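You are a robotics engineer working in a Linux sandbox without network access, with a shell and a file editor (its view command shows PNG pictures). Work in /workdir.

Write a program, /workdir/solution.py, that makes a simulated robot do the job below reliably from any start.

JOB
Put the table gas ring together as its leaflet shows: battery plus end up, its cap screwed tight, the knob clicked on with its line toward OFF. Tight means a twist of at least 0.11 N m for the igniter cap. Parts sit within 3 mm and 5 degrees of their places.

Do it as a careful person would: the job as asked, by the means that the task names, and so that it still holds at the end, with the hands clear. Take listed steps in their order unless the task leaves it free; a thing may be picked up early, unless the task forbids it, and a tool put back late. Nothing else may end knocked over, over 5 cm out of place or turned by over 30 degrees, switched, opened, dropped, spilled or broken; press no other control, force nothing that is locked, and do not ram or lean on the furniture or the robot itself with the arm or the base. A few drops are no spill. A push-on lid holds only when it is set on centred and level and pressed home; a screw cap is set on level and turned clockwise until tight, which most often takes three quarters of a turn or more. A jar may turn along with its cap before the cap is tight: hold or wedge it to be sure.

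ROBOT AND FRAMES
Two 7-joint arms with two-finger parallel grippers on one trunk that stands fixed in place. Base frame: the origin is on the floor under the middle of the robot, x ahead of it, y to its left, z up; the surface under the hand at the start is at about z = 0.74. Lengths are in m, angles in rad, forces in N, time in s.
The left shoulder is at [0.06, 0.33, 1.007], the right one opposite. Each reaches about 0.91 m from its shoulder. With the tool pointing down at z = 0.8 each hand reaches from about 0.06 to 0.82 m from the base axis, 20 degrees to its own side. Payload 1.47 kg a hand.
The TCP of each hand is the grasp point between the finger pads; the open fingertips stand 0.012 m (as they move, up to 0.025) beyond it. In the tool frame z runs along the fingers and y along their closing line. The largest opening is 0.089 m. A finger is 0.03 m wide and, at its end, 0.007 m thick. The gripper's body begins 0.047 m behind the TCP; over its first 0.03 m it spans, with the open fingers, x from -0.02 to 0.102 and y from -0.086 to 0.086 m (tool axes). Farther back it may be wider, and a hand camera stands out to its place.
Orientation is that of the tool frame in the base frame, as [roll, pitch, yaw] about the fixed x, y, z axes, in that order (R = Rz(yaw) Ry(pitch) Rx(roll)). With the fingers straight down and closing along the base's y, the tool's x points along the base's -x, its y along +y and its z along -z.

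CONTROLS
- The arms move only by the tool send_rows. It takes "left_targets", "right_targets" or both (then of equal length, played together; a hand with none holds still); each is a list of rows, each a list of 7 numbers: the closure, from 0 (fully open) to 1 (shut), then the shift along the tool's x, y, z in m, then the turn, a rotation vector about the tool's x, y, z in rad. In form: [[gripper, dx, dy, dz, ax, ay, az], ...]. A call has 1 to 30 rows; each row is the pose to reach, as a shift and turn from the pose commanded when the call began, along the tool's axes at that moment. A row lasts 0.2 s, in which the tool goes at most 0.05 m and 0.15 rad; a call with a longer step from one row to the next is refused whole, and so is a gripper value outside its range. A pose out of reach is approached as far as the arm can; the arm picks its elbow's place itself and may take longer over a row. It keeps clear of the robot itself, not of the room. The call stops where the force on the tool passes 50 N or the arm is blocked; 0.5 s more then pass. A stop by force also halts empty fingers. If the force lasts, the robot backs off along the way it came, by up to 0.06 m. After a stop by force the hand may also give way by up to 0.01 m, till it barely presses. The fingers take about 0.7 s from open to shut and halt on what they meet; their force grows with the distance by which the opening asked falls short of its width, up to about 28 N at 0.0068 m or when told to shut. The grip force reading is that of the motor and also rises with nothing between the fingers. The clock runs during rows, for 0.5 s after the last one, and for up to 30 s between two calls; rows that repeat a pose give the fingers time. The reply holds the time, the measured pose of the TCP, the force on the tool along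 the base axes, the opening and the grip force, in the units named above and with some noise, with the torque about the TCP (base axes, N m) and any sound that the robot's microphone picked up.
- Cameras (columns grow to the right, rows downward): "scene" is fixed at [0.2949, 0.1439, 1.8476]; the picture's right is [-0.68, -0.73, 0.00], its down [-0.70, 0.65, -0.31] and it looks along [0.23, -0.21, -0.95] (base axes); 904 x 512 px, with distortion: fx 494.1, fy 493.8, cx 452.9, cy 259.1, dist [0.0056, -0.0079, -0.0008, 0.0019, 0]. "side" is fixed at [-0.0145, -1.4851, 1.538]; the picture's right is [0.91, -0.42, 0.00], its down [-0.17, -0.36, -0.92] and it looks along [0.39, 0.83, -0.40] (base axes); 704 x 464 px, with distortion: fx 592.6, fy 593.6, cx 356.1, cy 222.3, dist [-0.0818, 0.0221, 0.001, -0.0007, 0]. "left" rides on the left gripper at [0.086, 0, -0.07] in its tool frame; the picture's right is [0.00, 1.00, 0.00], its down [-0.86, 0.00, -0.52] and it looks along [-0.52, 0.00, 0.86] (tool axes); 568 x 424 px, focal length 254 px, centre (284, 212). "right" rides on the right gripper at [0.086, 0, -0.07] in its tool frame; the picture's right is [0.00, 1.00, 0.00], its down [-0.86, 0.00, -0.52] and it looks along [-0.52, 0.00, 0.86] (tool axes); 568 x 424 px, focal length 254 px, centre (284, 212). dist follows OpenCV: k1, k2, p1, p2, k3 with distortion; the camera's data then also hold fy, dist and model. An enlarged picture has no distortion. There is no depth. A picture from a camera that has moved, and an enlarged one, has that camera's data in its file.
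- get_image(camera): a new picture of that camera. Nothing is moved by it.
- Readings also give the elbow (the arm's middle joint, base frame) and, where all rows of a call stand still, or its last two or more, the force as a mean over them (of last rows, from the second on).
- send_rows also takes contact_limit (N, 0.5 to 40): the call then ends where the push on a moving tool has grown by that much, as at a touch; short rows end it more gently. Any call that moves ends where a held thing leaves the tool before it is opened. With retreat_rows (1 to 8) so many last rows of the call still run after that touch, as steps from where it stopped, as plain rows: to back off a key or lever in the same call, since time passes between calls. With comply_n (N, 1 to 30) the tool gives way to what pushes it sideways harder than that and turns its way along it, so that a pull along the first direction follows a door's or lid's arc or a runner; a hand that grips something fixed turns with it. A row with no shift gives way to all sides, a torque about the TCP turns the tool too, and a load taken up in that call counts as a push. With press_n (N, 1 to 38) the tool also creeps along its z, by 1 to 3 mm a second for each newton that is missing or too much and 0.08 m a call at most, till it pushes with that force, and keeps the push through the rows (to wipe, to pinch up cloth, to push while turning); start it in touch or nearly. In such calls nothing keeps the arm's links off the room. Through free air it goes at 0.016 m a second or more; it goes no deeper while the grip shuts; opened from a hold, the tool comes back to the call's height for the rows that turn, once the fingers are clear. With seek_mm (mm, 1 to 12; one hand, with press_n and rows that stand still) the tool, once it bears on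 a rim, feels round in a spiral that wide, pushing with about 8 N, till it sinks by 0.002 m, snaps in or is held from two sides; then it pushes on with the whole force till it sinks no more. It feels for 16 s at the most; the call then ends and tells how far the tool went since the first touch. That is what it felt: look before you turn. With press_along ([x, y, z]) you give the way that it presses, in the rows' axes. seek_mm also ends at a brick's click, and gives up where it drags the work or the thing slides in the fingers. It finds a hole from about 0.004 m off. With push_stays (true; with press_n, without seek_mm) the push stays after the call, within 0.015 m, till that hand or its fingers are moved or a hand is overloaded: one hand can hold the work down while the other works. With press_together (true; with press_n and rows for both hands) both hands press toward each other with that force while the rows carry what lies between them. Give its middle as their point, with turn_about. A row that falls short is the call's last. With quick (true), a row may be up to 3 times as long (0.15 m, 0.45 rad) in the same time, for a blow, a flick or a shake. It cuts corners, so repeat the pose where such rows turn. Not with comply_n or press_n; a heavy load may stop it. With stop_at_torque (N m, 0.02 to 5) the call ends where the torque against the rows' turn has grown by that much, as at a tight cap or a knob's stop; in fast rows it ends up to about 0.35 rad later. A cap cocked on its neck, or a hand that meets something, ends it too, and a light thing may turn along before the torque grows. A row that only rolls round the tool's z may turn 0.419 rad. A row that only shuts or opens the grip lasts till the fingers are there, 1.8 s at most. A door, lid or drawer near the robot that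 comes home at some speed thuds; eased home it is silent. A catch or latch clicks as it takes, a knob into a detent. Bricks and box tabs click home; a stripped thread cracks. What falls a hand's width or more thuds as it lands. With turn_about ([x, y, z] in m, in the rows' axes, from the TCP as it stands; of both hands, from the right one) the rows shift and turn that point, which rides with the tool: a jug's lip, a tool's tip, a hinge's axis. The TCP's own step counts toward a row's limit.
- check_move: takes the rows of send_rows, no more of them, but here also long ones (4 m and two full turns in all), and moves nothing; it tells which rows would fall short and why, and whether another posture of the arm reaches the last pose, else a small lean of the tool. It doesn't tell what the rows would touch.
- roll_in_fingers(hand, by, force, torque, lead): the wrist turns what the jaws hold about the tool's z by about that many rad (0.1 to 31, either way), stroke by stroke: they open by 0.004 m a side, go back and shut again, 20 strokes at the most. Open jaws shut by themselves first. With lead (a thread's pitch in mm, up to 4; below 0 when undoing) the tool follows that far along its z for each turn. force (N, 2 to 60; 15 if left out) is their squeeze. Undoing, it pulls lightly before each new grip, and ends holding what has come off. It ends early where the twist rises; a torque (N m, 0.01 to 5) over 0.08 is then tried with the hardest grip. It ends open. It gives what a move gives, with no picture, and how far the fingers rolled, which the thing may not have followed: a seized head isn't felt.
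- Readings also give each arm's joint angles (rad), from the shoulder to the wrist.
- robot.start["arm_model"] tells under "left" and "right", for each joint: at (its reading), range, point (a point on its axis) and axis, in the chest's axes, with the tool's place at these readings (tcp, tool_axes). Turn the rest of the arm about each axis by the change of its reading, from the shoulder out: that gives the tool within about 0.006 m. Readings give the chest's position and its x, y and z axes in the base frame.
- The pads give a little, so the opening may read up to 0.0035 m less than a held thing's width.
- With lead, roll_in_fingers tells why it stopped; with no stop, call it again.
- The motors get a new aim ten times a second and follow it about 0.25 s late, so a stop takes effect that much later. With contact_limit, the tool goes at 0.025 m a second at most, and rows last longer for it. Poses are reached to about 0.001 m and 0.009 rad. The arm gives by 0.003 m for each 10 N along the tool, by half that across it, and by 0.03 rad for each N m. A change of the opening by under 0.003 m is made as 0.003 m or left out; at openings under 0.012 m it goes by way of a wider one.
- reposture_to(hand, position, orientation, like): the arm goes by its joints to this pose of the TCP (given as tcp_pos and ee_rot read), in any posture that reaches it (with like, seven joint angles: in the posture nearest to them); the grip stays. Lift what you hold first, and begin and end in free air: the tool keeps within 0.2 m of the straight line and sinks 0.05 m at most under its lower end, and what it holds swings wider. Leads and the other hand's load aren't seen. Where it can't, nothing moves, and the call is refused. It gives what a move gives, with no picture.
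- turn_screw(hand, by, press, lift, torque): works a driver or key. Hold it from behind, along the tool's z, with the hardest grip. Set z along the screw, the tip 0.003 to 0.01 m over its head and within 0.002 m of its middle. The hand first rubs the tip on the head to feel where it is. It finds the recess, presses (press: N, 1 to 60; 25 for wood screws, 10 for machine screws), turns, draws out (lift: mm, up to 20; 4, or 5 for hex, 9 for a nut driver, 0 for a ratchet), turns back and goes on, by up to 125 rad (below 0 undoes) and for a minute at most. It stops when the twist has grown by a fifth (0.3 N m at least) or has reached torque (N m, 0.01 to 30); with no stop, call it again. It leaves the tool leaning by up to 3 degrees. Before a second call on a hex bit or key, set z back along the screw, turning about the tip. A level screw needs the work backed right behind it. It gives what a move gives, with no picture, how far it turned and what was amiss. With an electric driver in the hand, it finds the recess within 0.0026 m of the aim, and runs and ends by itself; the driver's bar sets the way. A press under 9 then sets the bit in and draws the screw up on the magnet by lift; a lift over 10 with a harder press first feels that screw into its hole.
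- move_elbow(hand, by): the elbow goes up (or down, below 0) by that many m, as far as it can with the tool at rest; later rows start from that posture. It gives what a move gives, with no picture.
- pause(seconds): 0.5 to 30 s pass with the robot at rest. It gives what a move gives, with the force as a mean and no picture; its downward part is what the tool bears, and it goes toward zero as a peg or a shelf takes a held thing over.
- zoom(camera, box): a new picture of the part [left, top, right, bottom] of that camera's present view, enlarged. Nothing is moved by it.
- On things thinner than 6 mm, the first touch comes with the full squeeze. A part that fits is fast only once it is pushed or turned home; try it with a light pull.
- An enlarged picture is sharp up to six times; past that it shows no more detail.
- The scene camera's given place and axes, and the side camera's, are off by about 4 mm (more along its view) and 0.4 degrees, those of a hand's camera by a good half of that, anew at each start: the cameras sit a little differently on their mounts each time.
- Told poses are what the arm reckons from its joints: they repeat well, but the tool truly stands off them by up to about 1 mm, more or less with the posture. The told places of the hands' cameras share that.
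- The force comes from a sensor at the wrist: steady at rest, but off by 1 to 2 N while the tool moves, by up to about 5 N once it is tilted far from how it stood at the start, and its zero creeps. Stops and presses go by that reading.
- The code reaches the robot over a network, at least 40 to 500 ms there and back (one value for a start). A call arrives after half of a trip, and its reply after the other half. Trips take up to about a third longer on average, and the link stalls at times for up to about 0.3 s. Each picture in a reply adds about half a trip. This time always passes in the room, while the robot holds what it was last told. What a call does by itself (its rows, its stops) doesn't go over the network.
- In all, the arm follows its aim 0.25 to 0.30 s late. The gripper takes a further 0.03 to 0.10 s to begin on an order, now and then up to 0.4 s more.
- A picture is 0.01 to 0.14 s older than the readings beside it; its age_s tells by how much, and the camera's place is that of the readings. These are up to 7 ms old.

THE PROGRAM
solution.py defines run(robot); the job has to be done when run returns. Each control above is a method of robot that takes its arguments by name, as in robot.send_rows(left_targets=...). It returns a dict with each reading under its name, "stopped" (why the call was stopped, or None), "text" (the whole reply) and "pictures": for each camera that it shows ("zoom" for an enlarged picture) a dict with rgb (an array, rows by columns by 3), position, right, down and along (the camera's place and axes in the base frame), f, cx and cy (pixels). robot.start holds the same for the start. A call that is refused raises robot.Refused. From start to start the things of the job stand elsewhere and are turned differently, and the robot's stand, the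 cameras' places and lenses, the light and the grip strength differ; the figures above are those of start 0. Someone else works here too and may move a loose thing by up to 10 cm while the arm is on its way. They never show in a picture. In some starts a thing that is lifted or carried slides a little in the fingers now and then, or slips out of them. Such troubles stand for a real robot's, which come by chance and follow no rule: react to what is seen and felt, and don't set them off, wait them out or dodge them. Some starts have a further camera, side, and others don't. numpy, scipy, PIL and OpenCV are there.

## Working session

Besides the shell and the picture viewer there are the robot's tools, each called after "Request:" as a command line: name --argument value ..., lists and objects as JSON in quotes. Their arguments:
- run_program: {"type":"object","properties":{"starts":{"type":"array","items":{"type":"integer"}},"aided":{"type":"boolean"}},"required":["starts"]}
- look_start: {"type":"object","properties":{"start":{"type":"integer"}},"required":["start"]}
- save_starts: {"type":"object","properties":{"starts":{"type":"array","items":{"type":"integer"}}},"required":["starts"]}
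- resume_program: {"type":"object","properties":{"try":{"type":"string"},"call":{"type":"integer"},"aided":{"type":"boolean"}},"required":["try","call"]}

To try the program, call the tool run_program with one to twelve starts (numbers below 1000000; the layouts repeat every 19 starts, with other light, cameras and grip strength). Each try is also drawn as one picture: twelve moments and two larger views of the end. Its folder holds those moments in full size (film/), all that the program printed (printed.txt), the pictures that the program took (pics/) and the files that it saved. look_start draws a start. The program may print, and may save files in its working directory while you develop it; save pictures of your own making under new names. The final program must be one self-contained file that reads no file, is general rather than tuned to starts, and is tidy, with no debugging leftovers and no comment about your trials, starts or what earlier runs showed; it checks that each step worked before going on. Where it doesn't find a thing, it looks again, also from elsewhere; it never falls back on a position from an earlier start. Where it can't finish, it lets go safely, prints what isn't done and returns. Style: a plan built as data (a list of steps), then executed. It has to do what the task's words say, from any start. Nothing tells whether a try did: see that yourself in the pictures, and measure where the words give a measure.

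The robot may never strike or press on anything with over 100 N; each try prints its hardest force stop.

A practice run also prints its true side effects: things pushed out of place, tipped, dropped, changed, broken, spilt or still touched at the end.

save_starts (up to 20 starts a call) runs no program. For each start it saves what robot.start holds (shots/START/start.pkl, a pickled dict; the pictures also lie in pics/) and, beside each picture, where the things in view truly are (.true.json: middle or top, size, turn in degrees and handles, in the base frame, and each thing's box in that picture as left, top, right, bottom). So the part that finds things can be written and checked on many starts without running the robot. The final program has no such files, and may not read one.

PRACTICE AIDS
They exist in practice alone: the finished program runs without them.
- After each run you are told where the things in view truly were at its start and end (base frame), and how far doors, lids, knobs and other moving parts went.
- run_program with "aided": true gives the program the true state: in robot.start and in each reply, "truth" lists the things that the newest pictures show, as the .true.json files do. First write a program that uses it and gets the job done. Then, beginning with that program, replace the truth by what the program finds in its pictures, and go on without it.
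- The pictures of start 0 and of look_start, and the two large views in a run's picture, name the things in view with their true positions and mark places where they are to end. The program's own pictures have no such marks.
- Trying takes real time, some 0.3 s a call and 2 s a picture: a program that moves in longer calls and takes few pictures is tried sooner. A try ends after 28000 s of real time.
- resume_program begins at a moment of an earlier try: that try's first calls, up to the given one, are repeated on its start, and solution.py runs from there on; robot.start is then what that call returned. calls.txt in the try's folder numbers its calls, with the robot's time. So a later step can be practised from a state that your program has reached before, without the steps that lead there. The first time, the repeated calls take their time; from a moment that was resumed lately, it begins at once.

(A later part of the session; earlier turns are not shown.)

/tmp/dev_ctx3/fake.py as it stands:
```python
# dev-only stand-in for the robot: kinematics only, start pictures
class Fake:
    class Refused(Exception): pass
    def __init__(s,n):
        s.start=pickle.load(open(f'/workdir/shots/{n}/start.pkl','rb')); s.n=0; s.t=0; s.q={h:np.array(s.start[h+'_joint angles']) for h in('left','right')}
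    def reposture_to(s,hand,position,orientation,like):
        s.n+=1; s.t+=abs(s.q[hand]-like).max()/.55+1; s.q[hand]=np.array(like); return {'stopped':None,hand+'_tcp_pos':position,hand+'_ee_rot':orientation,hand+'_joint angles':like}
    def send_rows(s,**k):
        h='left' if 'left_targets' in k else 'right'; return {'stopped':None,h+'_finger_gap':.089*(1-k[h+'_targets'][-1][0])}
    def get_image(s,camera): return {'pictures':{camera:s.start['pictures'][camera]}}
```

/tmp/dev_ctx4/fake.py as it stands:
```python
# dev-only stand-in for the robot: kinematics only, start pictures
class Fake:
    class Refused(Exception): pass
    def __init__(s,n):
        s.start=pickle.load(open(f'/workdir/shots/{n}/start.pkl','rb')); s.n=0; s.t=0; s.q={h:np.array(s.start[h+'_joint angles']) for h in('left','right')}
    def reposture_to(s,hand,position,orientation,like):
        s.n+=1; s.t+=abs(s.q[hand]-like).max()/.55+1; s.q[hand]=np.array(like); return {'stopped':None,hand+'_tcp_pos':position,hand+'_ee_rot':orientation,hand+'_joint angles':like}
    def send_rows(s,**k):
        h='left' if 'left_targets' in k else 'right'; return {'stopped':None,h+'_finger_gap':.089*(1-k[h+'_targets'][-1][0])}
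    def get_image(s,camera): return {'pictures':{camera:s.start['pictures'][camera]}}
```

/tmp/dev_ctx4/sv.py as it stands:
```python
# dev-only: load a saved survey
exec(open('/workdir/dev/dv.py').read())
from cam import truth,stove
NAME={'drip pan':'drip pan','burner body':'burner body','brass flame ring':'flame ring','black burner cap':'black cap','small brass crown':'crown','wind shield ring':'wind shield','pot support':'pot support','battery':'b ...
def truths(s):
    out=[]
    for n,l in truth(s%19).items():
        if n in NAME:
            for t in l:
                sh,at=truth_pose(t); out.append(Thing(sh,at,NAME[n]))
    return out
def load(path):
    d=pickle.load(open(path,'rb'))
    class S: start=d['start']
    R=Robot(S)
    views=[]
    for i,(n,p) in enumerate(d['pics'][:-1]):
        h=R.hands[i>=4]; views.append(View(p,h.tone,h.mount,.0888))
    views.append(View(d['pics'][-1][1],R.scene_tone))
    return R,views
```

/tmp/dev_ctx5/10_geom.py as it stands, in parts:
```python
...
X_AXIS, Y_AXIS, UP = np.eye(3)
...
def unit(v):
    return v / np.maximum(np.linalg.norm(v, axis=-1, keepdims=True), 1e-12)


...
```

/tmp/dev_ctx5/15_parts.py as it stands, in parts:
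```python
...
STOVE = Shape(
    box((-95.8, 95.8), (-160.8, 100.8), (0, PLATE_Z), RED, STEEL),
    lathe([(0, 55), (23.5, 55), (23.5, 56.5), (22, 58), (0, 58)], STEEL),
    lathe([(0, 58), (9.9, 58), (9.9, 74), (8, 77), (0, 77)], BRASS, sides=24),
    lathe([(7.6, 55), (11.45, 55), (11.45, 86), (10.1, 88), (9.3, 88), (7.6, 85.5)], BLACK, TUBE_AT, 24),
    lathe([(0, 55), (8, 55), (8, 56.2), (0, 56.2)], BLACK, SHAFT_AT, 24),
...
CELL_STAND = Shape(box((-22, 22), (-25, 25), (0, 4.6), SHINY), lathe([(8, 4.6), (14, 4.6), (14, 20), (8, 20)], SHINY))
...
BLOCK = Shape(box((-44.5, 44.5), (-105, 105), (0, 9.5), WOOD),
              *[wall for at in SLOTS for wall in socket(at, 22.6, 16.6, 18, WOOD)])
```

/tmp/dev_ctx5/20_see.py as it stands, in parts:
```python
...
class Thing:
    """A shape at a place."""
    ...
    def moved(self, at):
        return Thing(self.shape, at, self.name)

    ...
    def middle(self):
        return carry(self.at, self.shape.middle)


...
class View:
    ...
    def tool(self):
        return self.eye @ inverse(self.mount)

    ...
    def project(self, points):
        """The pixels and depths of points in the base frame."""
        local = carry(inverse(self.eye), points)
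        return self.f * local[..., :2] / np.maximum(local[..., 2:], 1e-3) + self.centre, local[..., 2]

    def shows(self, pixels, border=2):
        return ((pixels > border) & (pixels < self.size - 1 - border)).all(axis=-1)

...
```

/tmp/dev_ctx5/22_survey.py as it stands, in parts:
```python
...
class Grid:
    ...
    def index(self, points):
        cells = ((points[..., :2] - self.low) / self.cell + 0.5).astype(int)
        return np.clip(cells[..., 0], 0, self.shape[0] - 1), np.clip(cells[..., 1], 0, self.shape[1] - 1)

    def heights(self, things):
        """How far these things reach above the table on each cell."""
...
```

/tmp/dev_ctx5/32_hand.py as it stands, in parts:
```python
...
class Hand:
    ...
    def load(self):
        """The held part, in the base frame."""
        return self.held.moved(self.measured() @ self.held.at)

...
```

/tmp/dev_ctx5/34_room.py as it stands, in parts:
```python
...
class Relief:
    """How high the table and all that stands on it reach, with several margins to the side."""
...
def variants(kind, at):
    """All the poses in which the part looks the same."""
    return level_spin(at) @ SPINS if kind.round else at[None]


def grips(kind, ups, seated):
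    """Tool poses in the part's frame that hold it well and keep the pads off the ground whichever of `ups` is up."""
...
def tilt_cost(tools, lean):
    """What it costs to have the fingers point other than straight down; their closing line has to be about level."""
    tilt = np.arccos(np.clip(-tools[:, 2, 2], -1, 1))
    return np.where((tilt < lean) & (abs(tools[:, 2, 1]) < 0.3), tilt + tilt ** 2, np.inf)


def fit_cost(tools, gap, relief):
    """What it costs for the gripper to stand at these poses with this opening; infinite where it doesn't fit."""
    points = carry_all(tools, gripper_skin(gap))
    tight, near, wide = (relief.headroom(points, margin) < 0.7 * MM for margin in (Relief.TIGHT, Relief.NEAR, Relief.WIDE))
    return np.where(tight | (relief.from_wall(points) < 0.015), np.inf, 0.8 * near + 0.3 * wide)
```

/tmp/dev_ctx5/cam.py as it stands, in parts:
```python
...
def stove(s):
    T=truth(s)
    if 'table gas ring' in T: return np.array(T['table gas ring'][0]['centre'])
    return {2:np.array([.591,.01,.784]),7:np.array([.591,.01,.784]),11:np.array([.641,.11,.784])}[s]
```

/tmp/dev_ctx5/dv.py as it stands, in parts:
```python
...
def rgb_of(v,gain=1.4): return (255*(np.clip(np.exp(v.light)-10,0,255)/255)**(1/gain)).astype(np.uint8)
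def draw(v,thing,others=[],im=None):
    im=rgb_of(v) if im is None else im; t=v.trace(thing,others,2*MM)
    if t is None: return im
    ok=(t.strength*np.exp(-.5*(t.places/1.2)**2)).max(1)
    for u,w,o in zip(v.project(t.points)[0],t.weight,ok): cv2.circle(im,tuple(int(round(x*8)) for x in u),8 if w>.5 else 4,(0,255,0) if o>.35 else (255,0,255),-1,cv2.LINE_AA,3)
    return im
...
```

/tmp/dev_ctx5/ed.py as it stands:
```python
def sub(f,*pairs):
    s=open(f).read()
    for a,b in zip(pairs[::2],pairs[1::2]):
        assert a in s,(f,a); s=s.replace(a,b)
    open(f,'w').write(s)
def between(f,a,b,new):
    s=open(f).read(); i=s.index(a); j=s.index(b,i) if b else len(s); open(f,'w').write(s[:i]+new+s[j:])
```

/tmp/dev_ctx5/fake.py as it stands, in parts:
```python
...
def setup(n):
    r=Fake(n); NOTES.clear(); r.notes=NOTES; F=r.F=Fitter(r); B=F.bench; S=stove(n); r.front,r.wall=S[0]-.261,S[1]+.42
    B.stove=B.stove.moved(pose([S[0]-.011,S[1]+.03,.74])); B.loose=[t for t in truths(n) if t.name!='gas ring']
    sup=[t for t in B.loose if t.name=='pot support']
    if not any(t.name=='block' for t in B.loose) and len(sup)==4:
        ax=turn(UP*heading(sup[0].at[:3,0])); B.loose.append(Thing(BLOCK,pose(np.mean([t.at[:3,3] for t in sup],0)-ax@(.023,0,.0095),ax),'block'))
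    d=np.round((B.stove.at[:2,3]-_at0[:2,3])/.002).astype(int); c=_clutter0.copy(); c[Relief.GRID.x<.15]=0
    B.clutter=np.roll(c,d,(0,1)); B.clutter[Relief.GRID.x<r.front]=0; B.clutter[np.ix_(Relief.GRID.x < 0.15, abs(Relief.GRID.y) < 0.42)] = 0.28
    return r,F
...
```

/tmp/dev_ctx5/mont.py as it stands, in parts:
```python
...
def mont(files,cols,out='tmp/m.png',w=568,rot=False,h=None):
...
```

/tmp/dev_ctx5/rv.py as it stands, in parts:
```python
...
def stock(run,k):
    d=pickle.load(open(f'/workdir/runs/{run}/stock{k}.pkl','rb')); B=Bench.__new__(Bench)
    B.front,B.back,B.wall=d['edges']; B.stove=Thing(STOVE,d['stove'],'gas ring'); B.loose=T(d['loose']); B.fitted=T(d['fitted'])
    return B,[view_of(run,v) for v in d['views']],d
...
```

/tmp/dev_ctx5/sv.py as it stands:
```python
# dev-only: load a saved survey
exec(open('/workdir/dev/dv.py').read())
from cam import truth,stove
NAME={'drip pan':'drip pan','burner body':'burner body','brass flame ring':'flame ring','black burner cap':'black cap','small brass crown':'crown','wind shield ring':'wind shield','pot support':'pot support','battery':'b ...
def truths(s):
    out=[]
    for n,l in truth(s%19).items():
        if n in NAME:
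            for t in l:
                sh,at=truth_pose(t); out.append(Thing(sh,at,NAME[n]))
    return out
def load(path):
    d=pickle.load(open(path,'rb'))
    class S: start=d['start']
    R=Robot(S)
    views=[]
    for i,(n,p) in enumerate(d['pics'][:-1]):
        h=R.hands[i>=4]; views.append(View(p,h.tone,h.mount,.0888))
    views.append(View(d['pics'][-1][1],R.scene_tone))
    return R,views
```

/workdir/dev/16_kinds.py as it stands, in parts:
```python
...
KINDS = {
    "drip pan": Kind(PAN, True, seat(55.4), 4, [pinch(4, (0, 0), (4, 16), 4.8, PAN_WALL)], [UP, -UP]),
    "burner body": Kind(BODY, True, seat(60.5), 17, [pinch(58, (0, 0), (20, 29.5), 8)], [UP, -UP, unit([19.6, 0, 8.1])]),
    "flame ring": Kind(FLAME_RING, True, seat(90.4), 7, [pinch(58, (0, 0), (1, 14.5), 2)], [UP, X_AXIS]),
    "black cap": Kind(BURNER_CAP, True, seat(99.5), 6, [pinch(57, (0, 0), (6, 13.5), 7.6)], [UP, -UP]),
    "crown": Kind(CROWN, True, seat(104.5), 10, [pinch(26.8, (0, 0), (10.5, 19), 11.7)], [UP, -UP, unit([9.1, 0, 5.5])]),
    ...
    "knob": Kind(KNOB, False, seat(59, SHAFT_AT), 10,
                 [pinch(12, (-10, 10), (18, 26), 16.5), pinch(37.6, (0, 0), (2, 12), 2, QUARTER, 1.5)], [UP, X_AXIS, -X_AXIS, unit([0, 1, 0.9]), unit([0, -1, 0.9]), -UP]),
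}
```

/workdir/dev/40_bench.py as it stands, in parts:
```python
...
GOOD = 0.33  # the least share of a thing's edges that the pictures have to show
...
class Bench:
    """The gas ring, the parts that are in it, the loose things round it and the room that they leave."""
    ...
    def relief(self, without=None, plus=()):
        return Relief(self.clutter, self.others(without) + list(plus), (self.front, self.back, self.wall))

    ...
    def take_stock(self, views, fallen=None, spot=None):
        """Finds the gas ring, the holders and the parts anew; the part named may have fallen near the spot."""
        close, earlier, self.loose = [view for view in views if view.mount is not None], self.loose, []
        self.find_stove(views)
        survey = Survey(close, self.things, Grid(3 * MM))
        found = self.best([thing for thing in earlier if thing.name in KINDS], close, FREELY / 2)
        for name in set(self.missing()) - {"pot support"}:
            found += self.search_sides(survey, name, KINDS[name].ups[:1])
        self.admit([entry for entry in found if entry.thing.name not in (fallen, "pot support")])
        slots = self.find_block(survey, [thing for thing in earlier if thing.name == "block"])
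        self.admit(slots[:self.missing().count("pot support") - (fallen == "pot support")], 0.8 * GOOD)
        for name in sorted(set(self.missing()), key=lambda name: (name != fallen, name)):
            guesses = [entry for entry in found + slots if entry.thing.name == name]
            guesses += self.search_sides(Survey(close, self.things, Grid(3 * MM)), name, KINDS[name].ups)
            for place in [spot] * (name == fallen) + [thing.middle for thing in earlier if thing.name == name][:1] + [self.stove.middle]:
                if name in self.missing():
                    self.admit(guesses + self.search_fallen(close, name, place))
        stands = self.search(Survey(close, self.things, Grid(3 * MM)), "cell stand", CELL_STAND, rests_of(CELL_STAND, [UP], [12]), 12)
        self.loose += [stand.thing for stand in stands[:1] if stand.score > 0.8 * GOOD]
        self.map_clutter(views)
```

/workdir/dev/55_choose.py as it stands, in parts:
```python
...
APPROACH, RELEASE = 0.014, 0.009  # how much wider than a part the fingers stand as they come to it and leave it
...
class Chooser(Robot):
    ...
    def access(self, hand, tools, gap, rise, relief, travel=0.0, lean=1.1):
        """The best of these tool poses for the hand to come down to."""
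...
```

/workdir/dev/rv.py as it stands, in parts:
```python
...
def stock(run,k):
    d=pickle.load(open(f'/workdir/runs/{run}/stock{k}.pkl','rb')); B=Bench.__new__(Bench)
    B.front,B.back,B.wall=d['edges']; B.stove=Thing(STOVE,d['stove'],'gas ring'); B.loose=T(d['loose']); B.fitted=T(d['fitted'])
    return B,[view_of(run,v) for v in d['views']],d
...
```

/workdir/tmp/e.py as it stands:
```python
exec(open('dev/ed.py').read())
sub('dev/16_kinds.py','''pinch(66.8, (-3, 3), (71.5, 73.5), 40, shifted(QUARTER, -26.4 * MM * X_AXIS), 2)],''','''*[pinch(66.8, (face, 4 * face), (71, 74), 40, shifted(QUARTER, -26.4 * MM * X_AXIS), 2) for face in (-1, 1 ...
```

```bash
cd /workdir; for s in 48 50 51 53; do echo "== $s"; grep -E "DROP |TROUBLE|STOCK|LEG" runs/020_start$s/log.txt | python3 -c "
import sys,re
last=''
for l in sys.stdin:
    l=l.strip()
    if 'DROP ' in l: last=l.split('DROP ')[1].split(' [')[0][:7]
    if 'STOCK' in l:
        m=re.findall(last+r' \[[^]]*\] \S+',l) if last else []
        l=l[:l.index('fitted')+9]+' '+' '.join(m)
    print(l[:170])
"; done
```

```text
== 48
[33] STOCK missing [] 43 s fitted 0  
[33] LEG pot support left 1.1 tilt 17 w 0.008 final [602. 162. 795.] 6 s
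[89] LEG pot support right 0.6 tilt 2 w 0.008 final [459.  19. 795.] 2 s
[128] LEG pot support right 0.3 tilt 2 w 0.008 final [459. 161. 795.] 2 s
[147] DROP pot support [ 630. -232.  823.]
[149] TROUBLE the pot support slipped out of the fingers
[198] STOCK missing [] 71 s fitted 2  pot sup [640, -283, 785] 1.00; pot sup [622, -232, 755] 0.39;
[198] LEG pot support right 0.4 tilt 2 w 0.008 final [459. 162. 795.] 2 s
[262] LEG pot support right 2.7 tilt 52 w 0.008 final [601.  19. 795.] 0 s
[304] LEG battery right 0.3 tilt 0 w 0.014199999999999999 final [582. -43. 796.] 1 s
[326] DROP battery [325. 163. 823.]
[328] TROUBLE the battery slipped out of the fingers
[381] STOCK missing [] 45 s fitted 4  battery [364, 167, 745] -0.01;
[381] TROUBLE no hand can take the battery to its place
[453] STOCK missing [] 44 s fitted 4  battery [364, 167, 745] -0.02;
[453] TROUBLE no hand can take the battery to its place
[527] STOCK missing [] 46 s fitted 4  battery [364, 167, 745] 0.02;
[527] LEG battery right 5.7 tilt 0 w 0.014199999999999999 station [ 388. -102.  747.] 79 s
[594] LEG battery right 4.6 tilt 44 w 0.014199999999999999 station [370. -84. 740.] 4 s
[622] LEG battery left 0.3 tilt 0 w 0.014199999999999999 final [583. -44. 796.] 2 s
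[653] LEG igniter cap right 3.9 tilt 0 w 0.0304 station [382.  86. 755.] 8 s
[682] DROP igniter cap [368. 100. 790.]
[684] TROUBLE the igniter cap slipped out of the fingers
[741] STOCK missing [] 31 s fitted 5  igniter [404, 61, 759] 1.00;
[741] LEG igniter cap right 1.6 tilt 14 w 0.0304 final [583. -43. 818.] 1 s
[790] TROUBLE the fingers missed the igniter cap
[841] STOCK missing [] 32 s fitted 5  igniter [371, 152, 759] 1.00;
[841] LEG igniter cap right 0.4 tilt 0 w 0.0304 final [582. -43. 818.] 1 s
[982] LEG knob right 1.2 tilt 1 w 0.012 final [478. -44. 799.] 0 s
[998] DROP knob [ 429. -250.  845.]
[1000] TROUBLE the knob slipped out of the fingers
[1053] STOCK missing [] 37 s fitted 6  knob [434, -214, 753] 1.00;
[1053] LEG knob left 0.6 tilt 0 w 0.012 final [478. -43. 799.] 0 s
[1101] TROUBLE the fingers met something on their way to the knob
[1149] STOCK missing [] 40 s fitted 6  knob [436, -216, 753] 0.95;
[1149] LEG knob left 3.4 tilt 3 w 0.0376 final [478. -43. 799.] 0 s
[1210] TROUBLE the knob met something over its seat
[1215] TROUBLE there is no place for the knob
[1267] STOCK missing [] 40 s fitted 6  knob [474, -11, 805] 1.00;
[1267] TROUBLE no hand can take the knob to its place
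[1349] STOCK missing [] 41 s fitted 6  knob [474, -12, 816] 1.00;
[1349] LEG knob right 2.5 tilt 3 w 0.0376 final [478. -43. 799.] 0 s
[1400] TROUBLE the knob met something over its seat
== 50
[29] STOCK missing [] 37 s fitted 0  
[29] LEG pot support left 0.4 tilt 2 w 0.008 final [458. 212. 795.] 7 s
[84] LEG pot support left 0.5 tilt 2 w 0.008 final [601. 213. 795.] 2 s
[115] LEG pot support right 0.6 tilt 2 w 0.008 final [459.  69. 795.] 2 s
[150] LEG pot support right 0.3 tilt 2 w 0.008 final [602.  70. 795.] 1 s
[164] DROP pot support [ 590. -230.  825.]
[166] TROUBLE the pot support slipped out of the fingers
[210] STOCK missing [] 64 s fitted 3  pot sup [590, -230, 786] 1.00;
[210] LEG pot support right 0.4 tilt 2 w 0.008 final [602.  70. 795.] 1 s
[267] LEG battery right 0.5 tilt 0 w 0.014199999999999999 final [583.   8. 796.] 1 s
[284] DROP battery [314.  62. 821.]
[286] TROUBLE the battery slipped out of the fingers
[331] STOCK missing [] 29 s fitted 4  battery [313, 64, 765] 1.00;
[331] LEG battery right 0.4 tilt 0 w 0.014199999999999999 final [583.   7. 796.] 1 s
[396] LEG igniter cap right 3.2 tilt 42 w 0.0304 final [583.   7. 818.] 1 s
[416] DROP igniter cap [347. -38. 816.]
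[418] TROUBLE the igniter cap slipped out of the fingers
[460] STOCK missing [] 47 s fitted 5  igniter [329, 51, 753] 0.07;
[460] TROUBLE no hand can take the igniter cap to its place
[531] STOCK missing [] 52 s fitted 5  igniter [328, 50, 753] 0.04;
[531] TROUBLE no hand can take the igniter cap to its place
[597] STOCK missing [] 60 s fitted 5  igniter [329, 50, 754] 0.00;
[597] TROUBLE no hand can take the igniter cap to its place
[665] STOCK missing [] 33 s fitted 5  igniter [329, 50, 754] 0.02;
[665] TROUBLE no hand can take the igniter cap to its place
== 51
[31] STOCK missing ['battery'] 51 s fitted 0  
[31] LEG pot support left 0.4 tilt 2 w 0.008 final [552. 212. 795.] 3 s
[96] LEG pot support right 0.3 tilt 2 w 0.008 final [554.  69. 795.] 2 s
[154] LEG pot support left 0.3 tilt 2 w 0.008 final [409. 210. 795.] 1 s
[172] DROP pot support [551. -87. 866.]
[174] TROUBLE the pot support slipped out of the fingers
[216] STOCK missing ['pot support'] 77 s fitted 2  pot sup [557, -245, 789] 1.00;
[216] LEG pot support right 2.4 tilt 17 w 0.008 final [409. 211. 795.] 1 s
[277] TROUBLE the pot support is not in sight
[326] STOCK missing [] 59 s fitted 3  pot sup [556, -59, 788] 1.00;
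[326] LEG pot support left 0.3 tilt 2 w 0.008 final [409.  68. 795.] 1 s
[388] LEG battery right 0.5 tilt 1 w 0.014199999999999999 final [532.   5. 796.] 3 s
[406] DROP battery [267.  44. 811.]
[408] TROUBLE the battery slipped out of the fingers
[454] STOCK missing ['battery'] 54 s fitted 4  
[454] TROUBLE the battery is not in sight
[521] STOCK missing ['battery'] 65 s fitted 4  
[521] TROUBLE the battery is not in sight
[588] STOCK missing ['battery'] 37 s fitted 4  
[588] TROUBLE the battery is not in sight
[659] STOCK missing ['battery'] 38 s fitted 4  
[659] TROUBLE the battery is not in sight
== 53
[33] STOCK missing [] 45 s fitted 0  
[33] LEG pot support right 0.4 tilt 2 w 0.008 final [552. 162. 795.] 4 s
[72] DROP pot support [ 559. -139.  827.]
[75] TROUBLE the pot support slipped out of the fingers
[118] STOCK missing [] 50 s fitted 0  pot sup [563, -295, 788] 1.00; pot sup [559, -139, 788] 1.00; pot sup [562, -243, 788] 1.00; pot sup [561, -191, 788] 1.00;
[118] LEG pot support right 0.4 tilt 2 w 0.008 final [552. 162. 795.] 3 s
[183] LEG pot support left 0.4 tilt 2 w 0.008 final [409.  19. 795.] 4 s
[230] LEG pot support right 0.3 tilt 2 w 0.008 final [409. 162. 795.] 3 s
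[270] LEG pot support right 0.4 tilt 3 w 0.008 final [552.  19. 795.] 1 s
[308] LEG battery right 0.7 tilt 0 w 0.014199999999999999 final [533. -43. 796.] 1 s
[331] DROP battery [302. 208. 906.]
[334] TROUBLE the battery slipped out of the fingers
[390] STOCK missing [] 43 s fitted 4  battery [303, 253, 746] -0.03;
[390] TROUBLE no hand can take the battery to its place
[463] STOCK missing [] 45 s fitted 4  battery [303, 253, 745] -0.03;
[463] TROUBLE no hand can take the battery to its place
[536] STOCK missing [] 54 s fitted 4  battery [303, 253, 746] -0.01;
[536] TROUBLE no hand can take the battery to its place
[611] STOCK missing [] 54 s fitted 4  battery [303, 253, 746] -0.02;
[611] TROUBLE no hand can take the battery to its place
```

```bash
cd /workdir && cat >> dev/fake.py <<'EOF'
def from_run(run,k):
    SH={n:k.shape for n,k in KINDS.items()}; SH.update({'block':BLOCK,'cell stand':CELL_STAND,'gas ring':STOVE})
    n=int(run.split('start')[1])%19; r,F=setup(n); B=F.bench
    at,loose,B.clutter,fitted=pickle.load(open(f'/workdir/runs/{run}/bench{k}.pkl','rb')); B.front,B.back,B.wall=pickle.load(open(f'/workdir/runs/{run}/stock{k}.pkl','rb'))['edges']
    B.stove=B.stove.moved(at); B.loose=[Thing(SH[n],a,n) for n,a in loose]; B.fitted=[Thing(SH[n],a,n) for n,a in fitted]
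    return r,F
def relief_pic(B,mark=None):
    m=np.clip((np.maximum(B.clutter,Relief.GRID.heights(B.things)))/.12,0,1)**.5; im=np.dstack([m*255]*3).astype(np.uint8); im[...,2]=np.where(B.clutter>0,255,im[...,2])
    if mark is not None: i,j=Relief.GRID.index(mark); cv2.circle(im,(int(j),int(i)),16,(0,255,0),1)
    return im[::-1,::-1][100:,80:-80].copy()
EOF
cat > tmp/f.py <<'EOF'
exec(open('/workdir/dev/fake.py').read())
ims=[]
for run,k,name in [('020_start48',3,'battery'),('020_start50',4,'igniter cap'),('020_start53',3,'battery')]:
    r,F=from_run(run,k); B=F.bench; p=next(t for t in B.loose if t.name==name); ims.append(relief_pic(B,p.middle)); kind=KINDS[name]; rel=B.relief(p)
    print(run,p.middle.round(3),p.at[:3,2].round(2))
    src=variants(kind,p.at)
    for g in grips(kind,[src[0][2,:3],UP],False):
        tools=src@g.tool; c=tilt_cost(tools,1.1); ok=c<np.inf
        if ok.any():
            f=fit_cost(tools[ok],g.width+APPROACH,rel)
            print('  grip',g.tool[:3,2].round(2),round(g.cost,1),'tilt',np.degrees(np.arccos(-tools[ok,2,2])).round(),'fit',f,[round(F.access(h,tools,g.width+APPROACH,.1,rel).cost,1) for h in F.hands])
cv2.imwrite('tmp/m.png',np.vstack(ims))
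EOF
python3 tmp/f.py 2>&1 | cut -c1-170
```

```text
020_start48 [0.364 0.167 0.745] [ 0.99  0.14 -0.01]
  grip [0.5  0.   0.87] 0.1 tilt [61. 59. 61.] fit [inf inf inf] [inf, inf]
  grip [0.5  0.   0.87] 0.1 tilt [61. 59. 61.] fit [inf inf inf] [inf, inf]
  grip [0.71 0.   0.71] 0.0 tilt [46. 44. 46.] fit [inf inf inf] [inf, inf]
  grip [0.71 0.   0.71] 0.0 tilt [46. 44. 46.] fit [inf inf inf] [inf, inf]
  grip [0.87 0.   0.5 ] 0.0 tilt [33. 29. 33.] fit [inf inf inf] [inf, inf]
  grip [0.87 0.   0.5 ] 0.0 tilt [33. 29. 33.] fit [inf inf inf] [inf, inf]
  grip [0.97 0.   0.26] 0.0 tilt [21. 14. 21.] fit [inf inf inf] [inf, inf]
  grip [0.97 0.   0.26] 0.0 tilt [21. 14. 21.] fit [inf inf inf] [inf, inf]
  grip [1. 0. 0.] 0.0 tilt [15.  1. 15.] fit [inf inf inf] [inf, inf]
  grip [1. 0. 0.] 0.0 tilt [15.  1. 15.] fit [inf inf inf] [inf, inf]
  grip [ 0.97  0.   -0.26] 0.0 tilt [21. 16. 21.] fit [inf inf inf] [inf, inf]
  grip [ 0.97  0.   -0.26] 0.0 tilt [21. 16. 21.] fit [inf inf inf] [inf, inf]
  grip [ 0.87  0.   -0.5 ] 0.0 tilt [34. 31. 34.] fit [inf inf inf] [inf, inf]
  grip [ 0.87  0.   -0.5 ] 0.0 tilt [34. 31. 34.] fit [inf inf inf] [inf, inf]
  grip [ 0.71  0.   -0.71] 0.0 tilt [47. 46. 47.] fit [inf inf inf] [inf, inf]
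  grip [ 0.71  0.   -0.71] 0.0 tilt [47. 46. 47.] fit [inf inf inf] [inf, inf]
  grip [ 0.5   0.   -0.87] 0.1 tilt [62. 61. 62.] fit [inf inf inf] [inf, inf]
  grip [ 0.5   0.   -0.87] 0.1 tilt [62. 61. 62.] fit [inf inf inf] [inf, inf]
  grip [-0.5   0.   -0.87] 1.4 tilt [61. 62. 62.] fit [inf inf inf] [inf, inf]
  grip [-0.5   0.   -0.87] 1.4 tilt [61. 62. 62.] fit [inf inf inf] [inf, inf]
  grip [-0.71  0.   -0.71] 1.4 tilt [46. 47. 47.] fit [inf inf inf] [inf, inf]
  grip [-0.71  0.   -0.71] 1.4 tilt [46. 47. 47.] fit [inf inf inf] [inf, inf]
  grip [-0.87  0.   -0.5 ] 1.3 tilt [31. 34. 34.] fit [inf inf inf] [inf, inf]
  grip [-0.87  0.   -0.5 ] 1.3 tilt [31. 34. 34.] fit [inf inf inf] [inf, inf]
  grip [-0.97  0.   -0.26] 0.8 tilt [16. 21. 21.] fit [inf inf inf] [inf, inf]
  grip [-0.97  0.   -0.26] 0.8 tilt [16. 21. 21.] fit [inf inf inf] [inf, inf]
  grip [-1.  0. -0.] 0.0 tilt [ 1. 15. 15.] fit [inf inf inf] [inf, inf]
  grip [-1.  0. -0.] 0.0 tilt [ 1. 15. 15.] fit [inf inf inf] [inf, inf]
  grip [-0.97  0.    0.26] 0.7 tilt [14. 21. 21.] fit [inf inf inf] [inf, inf]
  grip [-0.97  0.    0.26] 0.7 tilt [14. 21. 21.] fit [inf inf inf] [inf, inf]
  grip [-0.87  0.    0.5 ] 1.3 tilt [29. 33. 33.] fit [inf inf inf] [inf, inf]
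  grip [-0.87  0.    0.5 ] 1.3 tilt [29. 33. 33.] fit [inf inf inf] [inf, inf]
  grip [-0.71  0.    0.71] 1.4 tilt [44. 46. 46.] fit [inf inf inf] [inf, inf]
  grip [-0.71  0.    0.71] 1.4 tilt [44. 46. 46.] fit [inf inf inf] [inf, inf]
  grip [-0.5   0.    0.87] 1.4 tilt [59. 61. 61.] fit [inf inf inf] [inf, inf]
  grip [-0.5   0.    0.87] 1.4 tilt [59. 61. 61.] fit [inf inf inf] [inf, inf]
020_start50 [0.329 0.051 0.753] [0.1  0.99 0.07]
  grip [0.71 0.   0.71] 0.1 tilt [51. 49. 51.] fit [inf inf inf] [inf, inf]
  grip [0.71 0.   0.71] 0.1 tilt [51. 49. 51.] fit [inf inf inf] [inf, inf]
  grip [0.87 0.   0.5 ] 0.0 tilt [37. 34. 37.] fit [inf inf inf] [inf, inf]
  grip [0.87 0.   0.5 ] 0.0 tilt [37. 34. 37.] fit [inf inf inf] [inf, inf]
  grip [0.97 0.   0.26] 0.0 tilt [24. 19. 24.] fit [inf inf inf] [inf, inf]
  grip [0.97 0.   0.26] 0.0 tilt [24. 19. 24.] fit [inf inf inf] [inf, inf]
  grip [1. 0. 0.] 0.0 tilt [16.  4. 16.] fit [inf inf inf] [inf, inf]
  grip [1. 0. 0.] 0.0 tilt [16.  4. 16.] fit [inf inf inf] [inf, inf]
  grip [ 0.97  0.   -0.26] 0.0 tilt [18. 11. 18.] fit [inf inf inf] [inf, inf]
  grip [ 0.97  0.   -0.26] 0.0 tilt [18. 11. 18.] fit [inf inf inf] [inf, inf]
  grip [ 0.87  0.   -0.5 ] 0.0 tilt [30. 26. 30.] fit [inf inf inf] [inf, inf]
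  grip [ 0.87  0.   -0.5 ] 0.0 tilt [30. 26. 30.] fit [inf inf inf] [inf, inf]
  grip [ 0.71  0.   -0.71] 0.1 tilt [43. 41. 43.] fit [inf inf inf] [inf, inf]
  grip [ 0.71  0.   -0.71] 0.1 tilt [43. 41. 43.] fit [inf inf inf] [inf, inf]
  grip [ 0.5   0.   -0.87] 0.1 tilt [57. 56. 57.] fit [inf inf inf] [inf, inf]
  grip [ 0.5   0.   -0.87] 0.1 tilt [57. 56. 57.] fit [inf inf inf] [inf, inf]
  grip [-0.5   0.   -0.87] 0.1 tilt [56. 57. 57.] fit [inf inf inf] [inf, inf]
  grip [-0.5   0.   -0.87] 0.1 tilt [56. 57. 57.] fit [inf inf inf] [inf, inf]
  grip [-0.71  0.   -0.71] 0.1 tilt [41. 43. 43.] fit [inf inf inf] [inf, inf]
  grip [-0.71  0.   -0.71] 0.1 tilt [41. 43. 43.] fit [inf inf inf] [inf, inf]
  grip [-0.87  0.   -0.5 ] 0.0 tilt [26. 30. 30.] fit [inf inf inf] [inf, inf]
  grip [-0.87  0.   -0.5 ] 0.0 tilt [26. 30. 30.] fit [inf inf inf] [inf, inf]
  grip [-0.97  0.   -0.26] 0.0 tilt [11. 18. 18.] fit [inf inf inf] [inf, inf]
  grip [-0.97  0.   -0.26] 0.0 tilt [11. 18. 18.] fit [inf inf inf] [inf, inf]
  grip [-1.  0. -0.] 0.0 tilt [ 4. 16. 16.] fit [inf inf inf] [inf, inf]
  grip [-1.  0. -0.] 0.0 tilt [ 4. 16. 16.] fit [inf inf inf] [inf, inf]
  grip [-0.97  0.    0.26] 0.0 tilt [19. 24. 24.] fit [inf inf inf] [inf, inf]
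  grip [-0.97  0.    0.26] 0.0 tilt [19. 24. 24.] fit [inf inf inf] [inf, inf]
  grip [-0.87  0.    0.5 ] 0.1 tilt [34. 37. 37.] fit [inf inf inf] [inf, inf]
  grip [-0.87  0.    0.5 ] 0.1 tilt [34. 37. 37.] fit [inf inf inf] [inf, inf]
  grip [-0.71  0.    0.71] 0.1 tilt [49. 51. 51.] fit [inf inf inf] [inf, inf]
  grip [-0.71  0.    0.71] 0.1 tilt [49. 51. 51.] fit [inf inf inf] [inf, inf]
020_start53 [0.303 0.253 0.746] [ 0.03  1.   -0.03]
  grip [0.5  0.   0.87] 0.1 tilt [60. 58. 60.] fit [inf inf inf] [inf, inf]
  grip [0.5  0.   0.87] 0.1 tilt [60. 58. 60.] fit [inf inf inf] [inf, inf]
  grip [0.71 0.   0.71] 0.0 tilt [45. 43. 45.] fit [inf inf inf] [inf, inf]
  grip [0.71 0.   0.71] 0.0 tilt [45. 43. 45.] fit [inf inf inf] [inf, inf]
  grip [0.87 0.   0.5 ] 0.0 tilt [32. 28. 32.] fit [inf inf inf] [inf, inf]
  grip [0.87 0.   0.5 ] 0.0 tilt [32. 28. 32.] fit [inf inf inf] [inf, inf]
  grip [0.97 0.   0.26] 0.0 tilt [20. 13. 20.] fit [inf inf inf] [inf, inf]
  grip [0.97 0.   0.26] 0.0 tilt [20. 13. 20.] fit [inf inf inf] [inf, inf]
  grip [1. 0. 0.] 0.0 tilt [15.  2. 15.] fit [inf inf inf] [inf, inf]
  grip [1. 0. 0.] 0.0 tilt [15.  2. 15.] fit [inf inf inf] [inf, inf]
  grip [ 0.97  0.   -0.26] 0.0 tilt [22. 17. 22.] fit [inf inf inf] [inf, inf]
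  grip [ 0.97  0.   -0.26] 0.0 tilt [22. 17. 22.] fit [inf inf inf] [inf, inf]
  grip [ 0.87  0.   -0.5 ] 0.0 tilt [35. 32. 35.] fit [inf inf inf] [inf, inf]
  grip [ 0.87  0.   -0.5 ] 0.0 tilt [35. 32. 35.] fit [inf inf inf] [inf, inf]
  grip [ 0.71  0.   -0.71] 0.0 tilt [48. 47. 48.] fit [inf inf inf] [inf, inf]
  grip [ 0.71  0.   -0.71] 0.0 tilt [48. 47. 48.] fit [inf inf inf] [inf, inf]
  grip [ 0.5   0.   -0.87] 0.1 tilt [63. 62. 63.] fit [inf inf inf] [inf, inf]
  grip [ 0.5   0.   -0.87] 0.1 tilt [63. 62. 63.] fit [inf inf inf] [inf, inf]
  grip [-0.5   0.   -0.87] 1.3 tilt [62. 63. 63.] fit [inf inf inf] [inf, inf]
  grip [-0.5   0.   -0.87] 1.3 tilt [62. 63. 63.] fit [inf inf inf] [inf, inf]
  grip [-0.71  0.   -0.71] 1.4 tilt [47. 48. 48.] fit [inf inf inf] [inf, inf]
  grip [-0.71  0.   -0.71] 1.4 tilt [47. 48. 48.] fit [inf inf inf] [inf, inf]
  grip [-0.87  0.   -0.5 ] 1.3 tilt [32. 35. 35.] fit [inf inf inf] [inf, inf]
  grip [-0.87  0.   -0.5 ] 1.3 tilt [32. 35. 35.] fit [inf inf inf] [inf, inf]
  grip [-0.97  0.   -0.26] 0.8 tilt [17. 22. 22.] fit [inf inf inf] [inf, inf]
  grip [-0.97  0.   -0.26] 0.8 tilt [17. 22. 22.] fit [inf inf inf] [inf, inf]
  grip [-1.  0. -0.] 0.0 tilt [ 2. 15. 15.] fit [inf inf inf] [inf, inf]
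  grip [-1.  0. -0.] 0.0 tilt [ 2. 15. 15.] fit [inf inf inf] [inf, inf]
  grip [-0.97  0.    0.26] 0.6 tilt [13. 20. 20.] fit [inf inf inf] [inf, inf]
  grip [-0.97  0.    0.26] 0.6 tilt [13. 20. 20.] fit [inf inf inf] [inf, inf]
  grip [-0.87  0.    0.5 ] 1.3 tilt [28. 32. 32.] fit [inf inf inf] [inf, inf]
  grip [-0.87  0.    0.5 ] 1.3 tilt [28. 32. 32.] fit [inf inf inf] [inf, inf]
  grip [-0.71  0.    0.71] 1.4 tilt [43. 45. 45.] fit [inf inf inf] [inf, inf]
  grip [-0.71  0.    0.71] 1.4 tilt [43. 45. 45.] fit [inf inf inf] [inf, inf]
  grip [-0.5   0.    0.87] 1.3 tilt [58. 60. 60.] fit [inf inf inf] [inf, inf]
  grip [-0.5   0.    0.87] 1.3 tilt [58. 60. 60.] fit [inf inf inf] [inf, inf]
```

View /workdir/tmp/m.png

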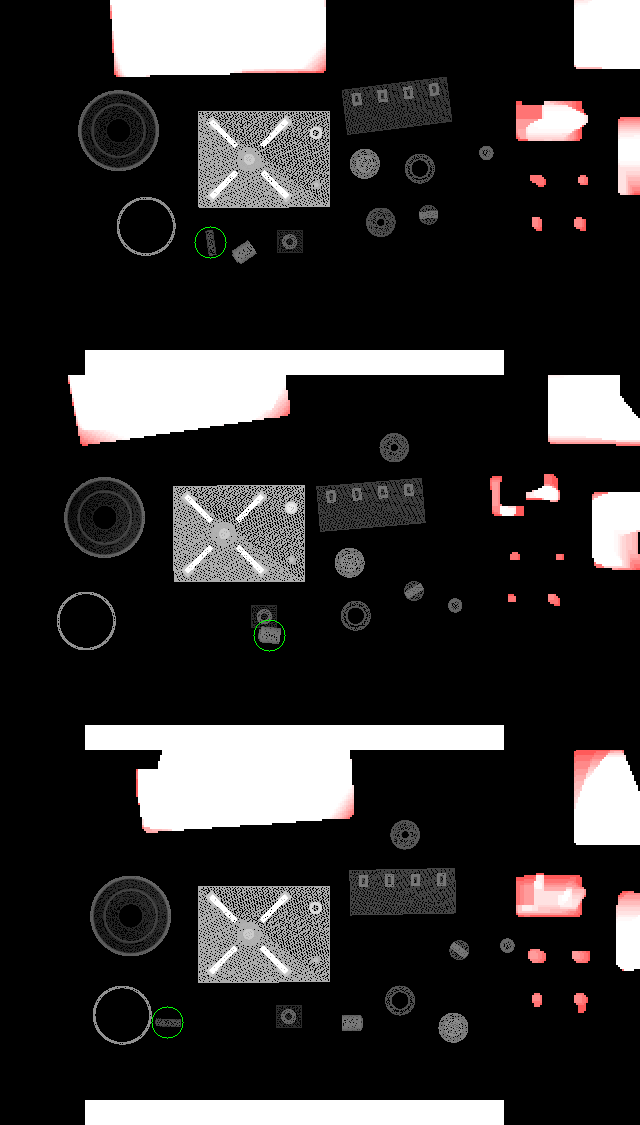

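```bash
cd /workdir && awk '/^\[1053\] LEG/,/^\[1215\] TROUBLE/' runs/020_start48/log.txt | grep -v "repo\|gas ring" | cut -c1-200 | head -50; awk '/^\[741\] LEG/,/^\[790\] TROUBLE/' runs/020_start48/log.txt | grep -v "gas ring" | cut -c1-200
```

```text
[1053] LEG knob left 0.6 tilt 0 w 0.012 final [478. -43. 799.] 0 s
[1096]   #523 send l [ 434.2 -214.4  868.1] F [ 0.1  0.  -0.3] g 26.3  
[1096]      see153x1 knob 0.38 111 moved [ 1.4  0.   0.  -0.   0.   1.7] ERR [ 2.6 -2.2 -0.6] tilt 130/0.0
[1096]      see154x1 flame ring 0.7 243 moved [ 1.1  0.2  0.6 -0.1 -0.   0.8] ERR [ 1.3 -0.2 -3.5] tilt 0/0.7
[1096]      see155x1 black cap 0.68 193 moved [-0.5  0.8  0.1  0.   0.   0.1] ERR [-0.5  0.6 -4.2] tilt 0/1.0
[1096]      see156x1 burner body 0.9 135 moved [ 0.2  0.6  0.1  0.  -0.  -0.3] ERR [ 0.3  0.2 -3.4] tilt 0/1.1
[1097]   #525 send l [ 435.6 -214.5  868.8] F [ 0.4 -0.1  0.4] g 26.3  
[1101]   #526 send l [ 435.8 -214.4  793.7] F [0.4 0.2 0.9] g 26.3 {'contact_limit': 5.0} stopped in row 6 (left hand): TOUCH; the commanded pose now lies on the row's line, as far along as the tool g
[1101] TROUBLE the fingers met something on their way to the knob
[1102]   #527 send l [ 435.8 -214.4  793.6] F [ 0.5 -0.2  0.1] g 35.2  
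[1104]   #528 send l [ 435.8 -214.2  844.2] F [ 0.4  0.2 -0.2] g 35.2  
[1109]   #531 send l [ 431.2  343.7 1048.6] F [ 0.4  0.1 -1. ] g 88.8  
[1149] STOCK missing [] 40 s fitted 6 crown [542, -384, 747] 1.00; drip pa [588, 352, 748] 1.00; flame r [511, -251, 744] 1.00; black c [404, -173, 744] 1.00; burner  [520, -141, 755] 1.00; wind sh [3
[1149] LEG knob left 3.4 tilt 3 w 0.0376 final [478. -43. 799.] 0 s
[1189]   #565 send l [ 436.4 -226.7  853.6] F [ 0.4 -0.1  0.1] g 52.2  
[1189]      see157x1 knob 0.43 127 moved [-0.3 -0.8  0.1  0.   0.   3.2] ERR [ 2.7 -4.9 -1.3] tilt 130/18.3
[1189]      see159x1 flame ring 0.67 252 moved [ 0.6  0.7  0.6  0.  -0.1 -0.4] ERR [ 1.2  0.5 -2.5] tilt 0/1.1
[1189]      see160x1 black cap 0.74 147 moved [-0.3  1.3  0.  -0.   0.   0. ] ERR [ 0.3  1.5 -3.2] tilt 0/0.7
[1189]      see161x1 burner body 0.5 122 moved [ 0.9  1.6  0.1  0.  -0.  -0.1] ERR [ 1.   0.9 -2.8] tilt 0/0.4
[1190]   #567 send l [ 437.3 -226.5  854.2] F [ 0.4 -0.2  0. ] g 52.2  
[1194]   #568 send l [ 437.3 -227.   765.6] F [0.7 0.  0.1] g 52.2 {'contact_limit': 5.0} 
[1196]   #569 send l [ 437.3 -227.1  766.1] F [ 0.8 -0.1  0.2] g 38.1  
[1198]   #570 send l [ 438.1 -226.   790.4] F [ 0.6 -0.1 -0.3] g 38.1  
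[1200]   #571 send l [ 437.4 -226.5  853.2] F [ 0.6 -0.4 -1. ] g 38.1  
[1206]      see164x2 knob 0.3 205 moved [-0.1  3.1  1.4  1.1  0.  -0. ] ERR [ 2.8 -3.4  5.9] tilt 148/0.0
[1206]      see165x2 knob 0.44 210 moved [-0.   4.3  8.3 17.7  0.3 -0.1] ERR [ 2.9 -6.1 12.2] tilt 148/15.9
[1206]      see166x2 knob 0.43 194 moved [ 0.1 -2.4  3.3  0.1  0.  -0. ] ERR [ 3.  -8.6 15.6] tilt 148/15.0
[1210]   #577 send l [476.6 -42.1 833.5] F [0.8 0.9 2.8] g 38.1 {'contact_limit': 5.0} stopped in row 6 (left hand): TOUCH; the commanded pose now lies on the row's line, as far along as the tool got
[1210] TROUBLE the knob met something over its seat
[1212]   #578 send l [476.1 -42.8 873.2] F [0.1 0.3 0.8] g 38.1 {'contact_limit': 10.0} 
[1215] TROUBLE there is no place for the knob
[741] LEG igniter cap right 1.6 tilt 14 w 0.0304 final [583. -43. 818.] 1 s
[774]   #390 repo l [ 379.7  350.1 1130. ] F [0.  0.4 0.2] g 88.4  
[776]   #391 repo r [ 355.6 -322.2 1061.2] F [-0.3  0.4  0.5] g 88.8  
[778]   #392 repo r [ 370.1 -194.5  990.3] F [0.  0.4 0.2] g 88.8  
[780]   #393 repo r [385.5 -66.6 921.7] F [-0.3  0.   0.6] g 88.8  
[781]   #394 repo r [400.5  60.2 851.4] F [0.5 0.2 0.4] g 88.8  
[783]   #395 send r [400.8  60.2 850.6] F [0.2 0.2 0.2] g 44.0  
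[783]      see127x1 igniter cap 0.53 158 moved [-0.1  0.7  0.1  0.  -0.  -0. ] ERR [-0.6  0.4 -1.1] tilt 0/0.0
[784]   #397 send r [400.6  61.2 850.3] F [-0.1  0.5  0.4] g 44.0  
[788]   #398 send r [399.7  61.5 774.9] F [0.4 0.5 0.1] g 44.0 {'contact_limit': 5.0} 
[790]   #399 send r [399.8  61.4 775.2] F [0.4 0.6 0.1] g 0.0  
[790] TROUBLE the fingers missed the igniter cap
```

```bash
cd /workdir && grep -c . runs/020_start48/log.txt; ls runs/020_start48/stock*; python3 - <<'EOF'
exec(open('dev/ed.py').read())
sub('dev/16_kinds.py','[UP, X_AXIS, -X_AXIS, unit([0, 1, 0.9]), unit([0, -1, 0.9]), -UP]','[UP, Y_AXIS, -Y_AXIS, X_AXIS, -X_AXIS, unit([0, 13.8, -13]), unit([0, -13.8, -13]), -UP]')
EOF
cat > tmp/k.py <<'EOF'
exec(open('dev/rv.py').read())
run,k=sys.argv[1].split(':'); B,views,d=stock(run,k); name=d['fallen']
_admit=Bench.admit; SEEN=[]
def admit(s,found,least=GOOD):
    f=sorted([e for e in found if e.thing.name==name],key=lambda e:-e.score)
    if f: SEEN[:]=f; print([f"{e.score:.2f} {(e.thing.middle*1000).round().astype(int).tolist()} t{np.degrees(np.arccos(e.thing.at[2,2])):.0f}" for e in f[:7]])
    _admit(s,found,least)
Bench.admit=admit
B.take_stock(views,d['fallen'],d['spot'])
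t=SEEN[0].thing; ims=[]
for v in views:
    p,z=v.project(t.middle)
    if v.mount is not None and v.shows(p,30):
        h=int(v.f/z*(t.shape.radius+.012)); x,y=p.astype(int)
        for im in (rgb_of(v),draw(v,t,[])): ims.append(cv2.resize(cv2.getRectSubPix(np.ascontiguousarray(im),(2*h,2*h),(float(x),float(y))),(200,200),interpolation=cv2.INTER_CUBIC))
ims=ims[-12:]; mont(ims[::2]+ims[1::2],len(ims)//2,w=200)
EOF
python3 tmp/k.py 020_start48:8
```

```text
689
runs/020_start48/stock1.pkl
runs/020_start48/stock10.pkl
runs/020_start48/stock11.pkl
runs/020_start48/stock2.pkl
runs/020_start48/stock3.pkl
runs/020_start48/stock4.pkl
runs/020_start48/stock5.pkl
runs/020_start48/stock6.pkl
runs/020_start48/stock7.pkl
runs/020_start48/stock8.pkl
runs/020_start48/stock9.pkl
['0.54 [433, -213, 751] t133', '0.54 [433, -213, 751] t133', '0.54 [433, -213, 751] t133', '0.54 [433, -213, 751] t133', '0.39 [434, -214, 753] t0', '0.39 [434, -214, 753] t0', '0.39 [434, -214, 754] t0']
```

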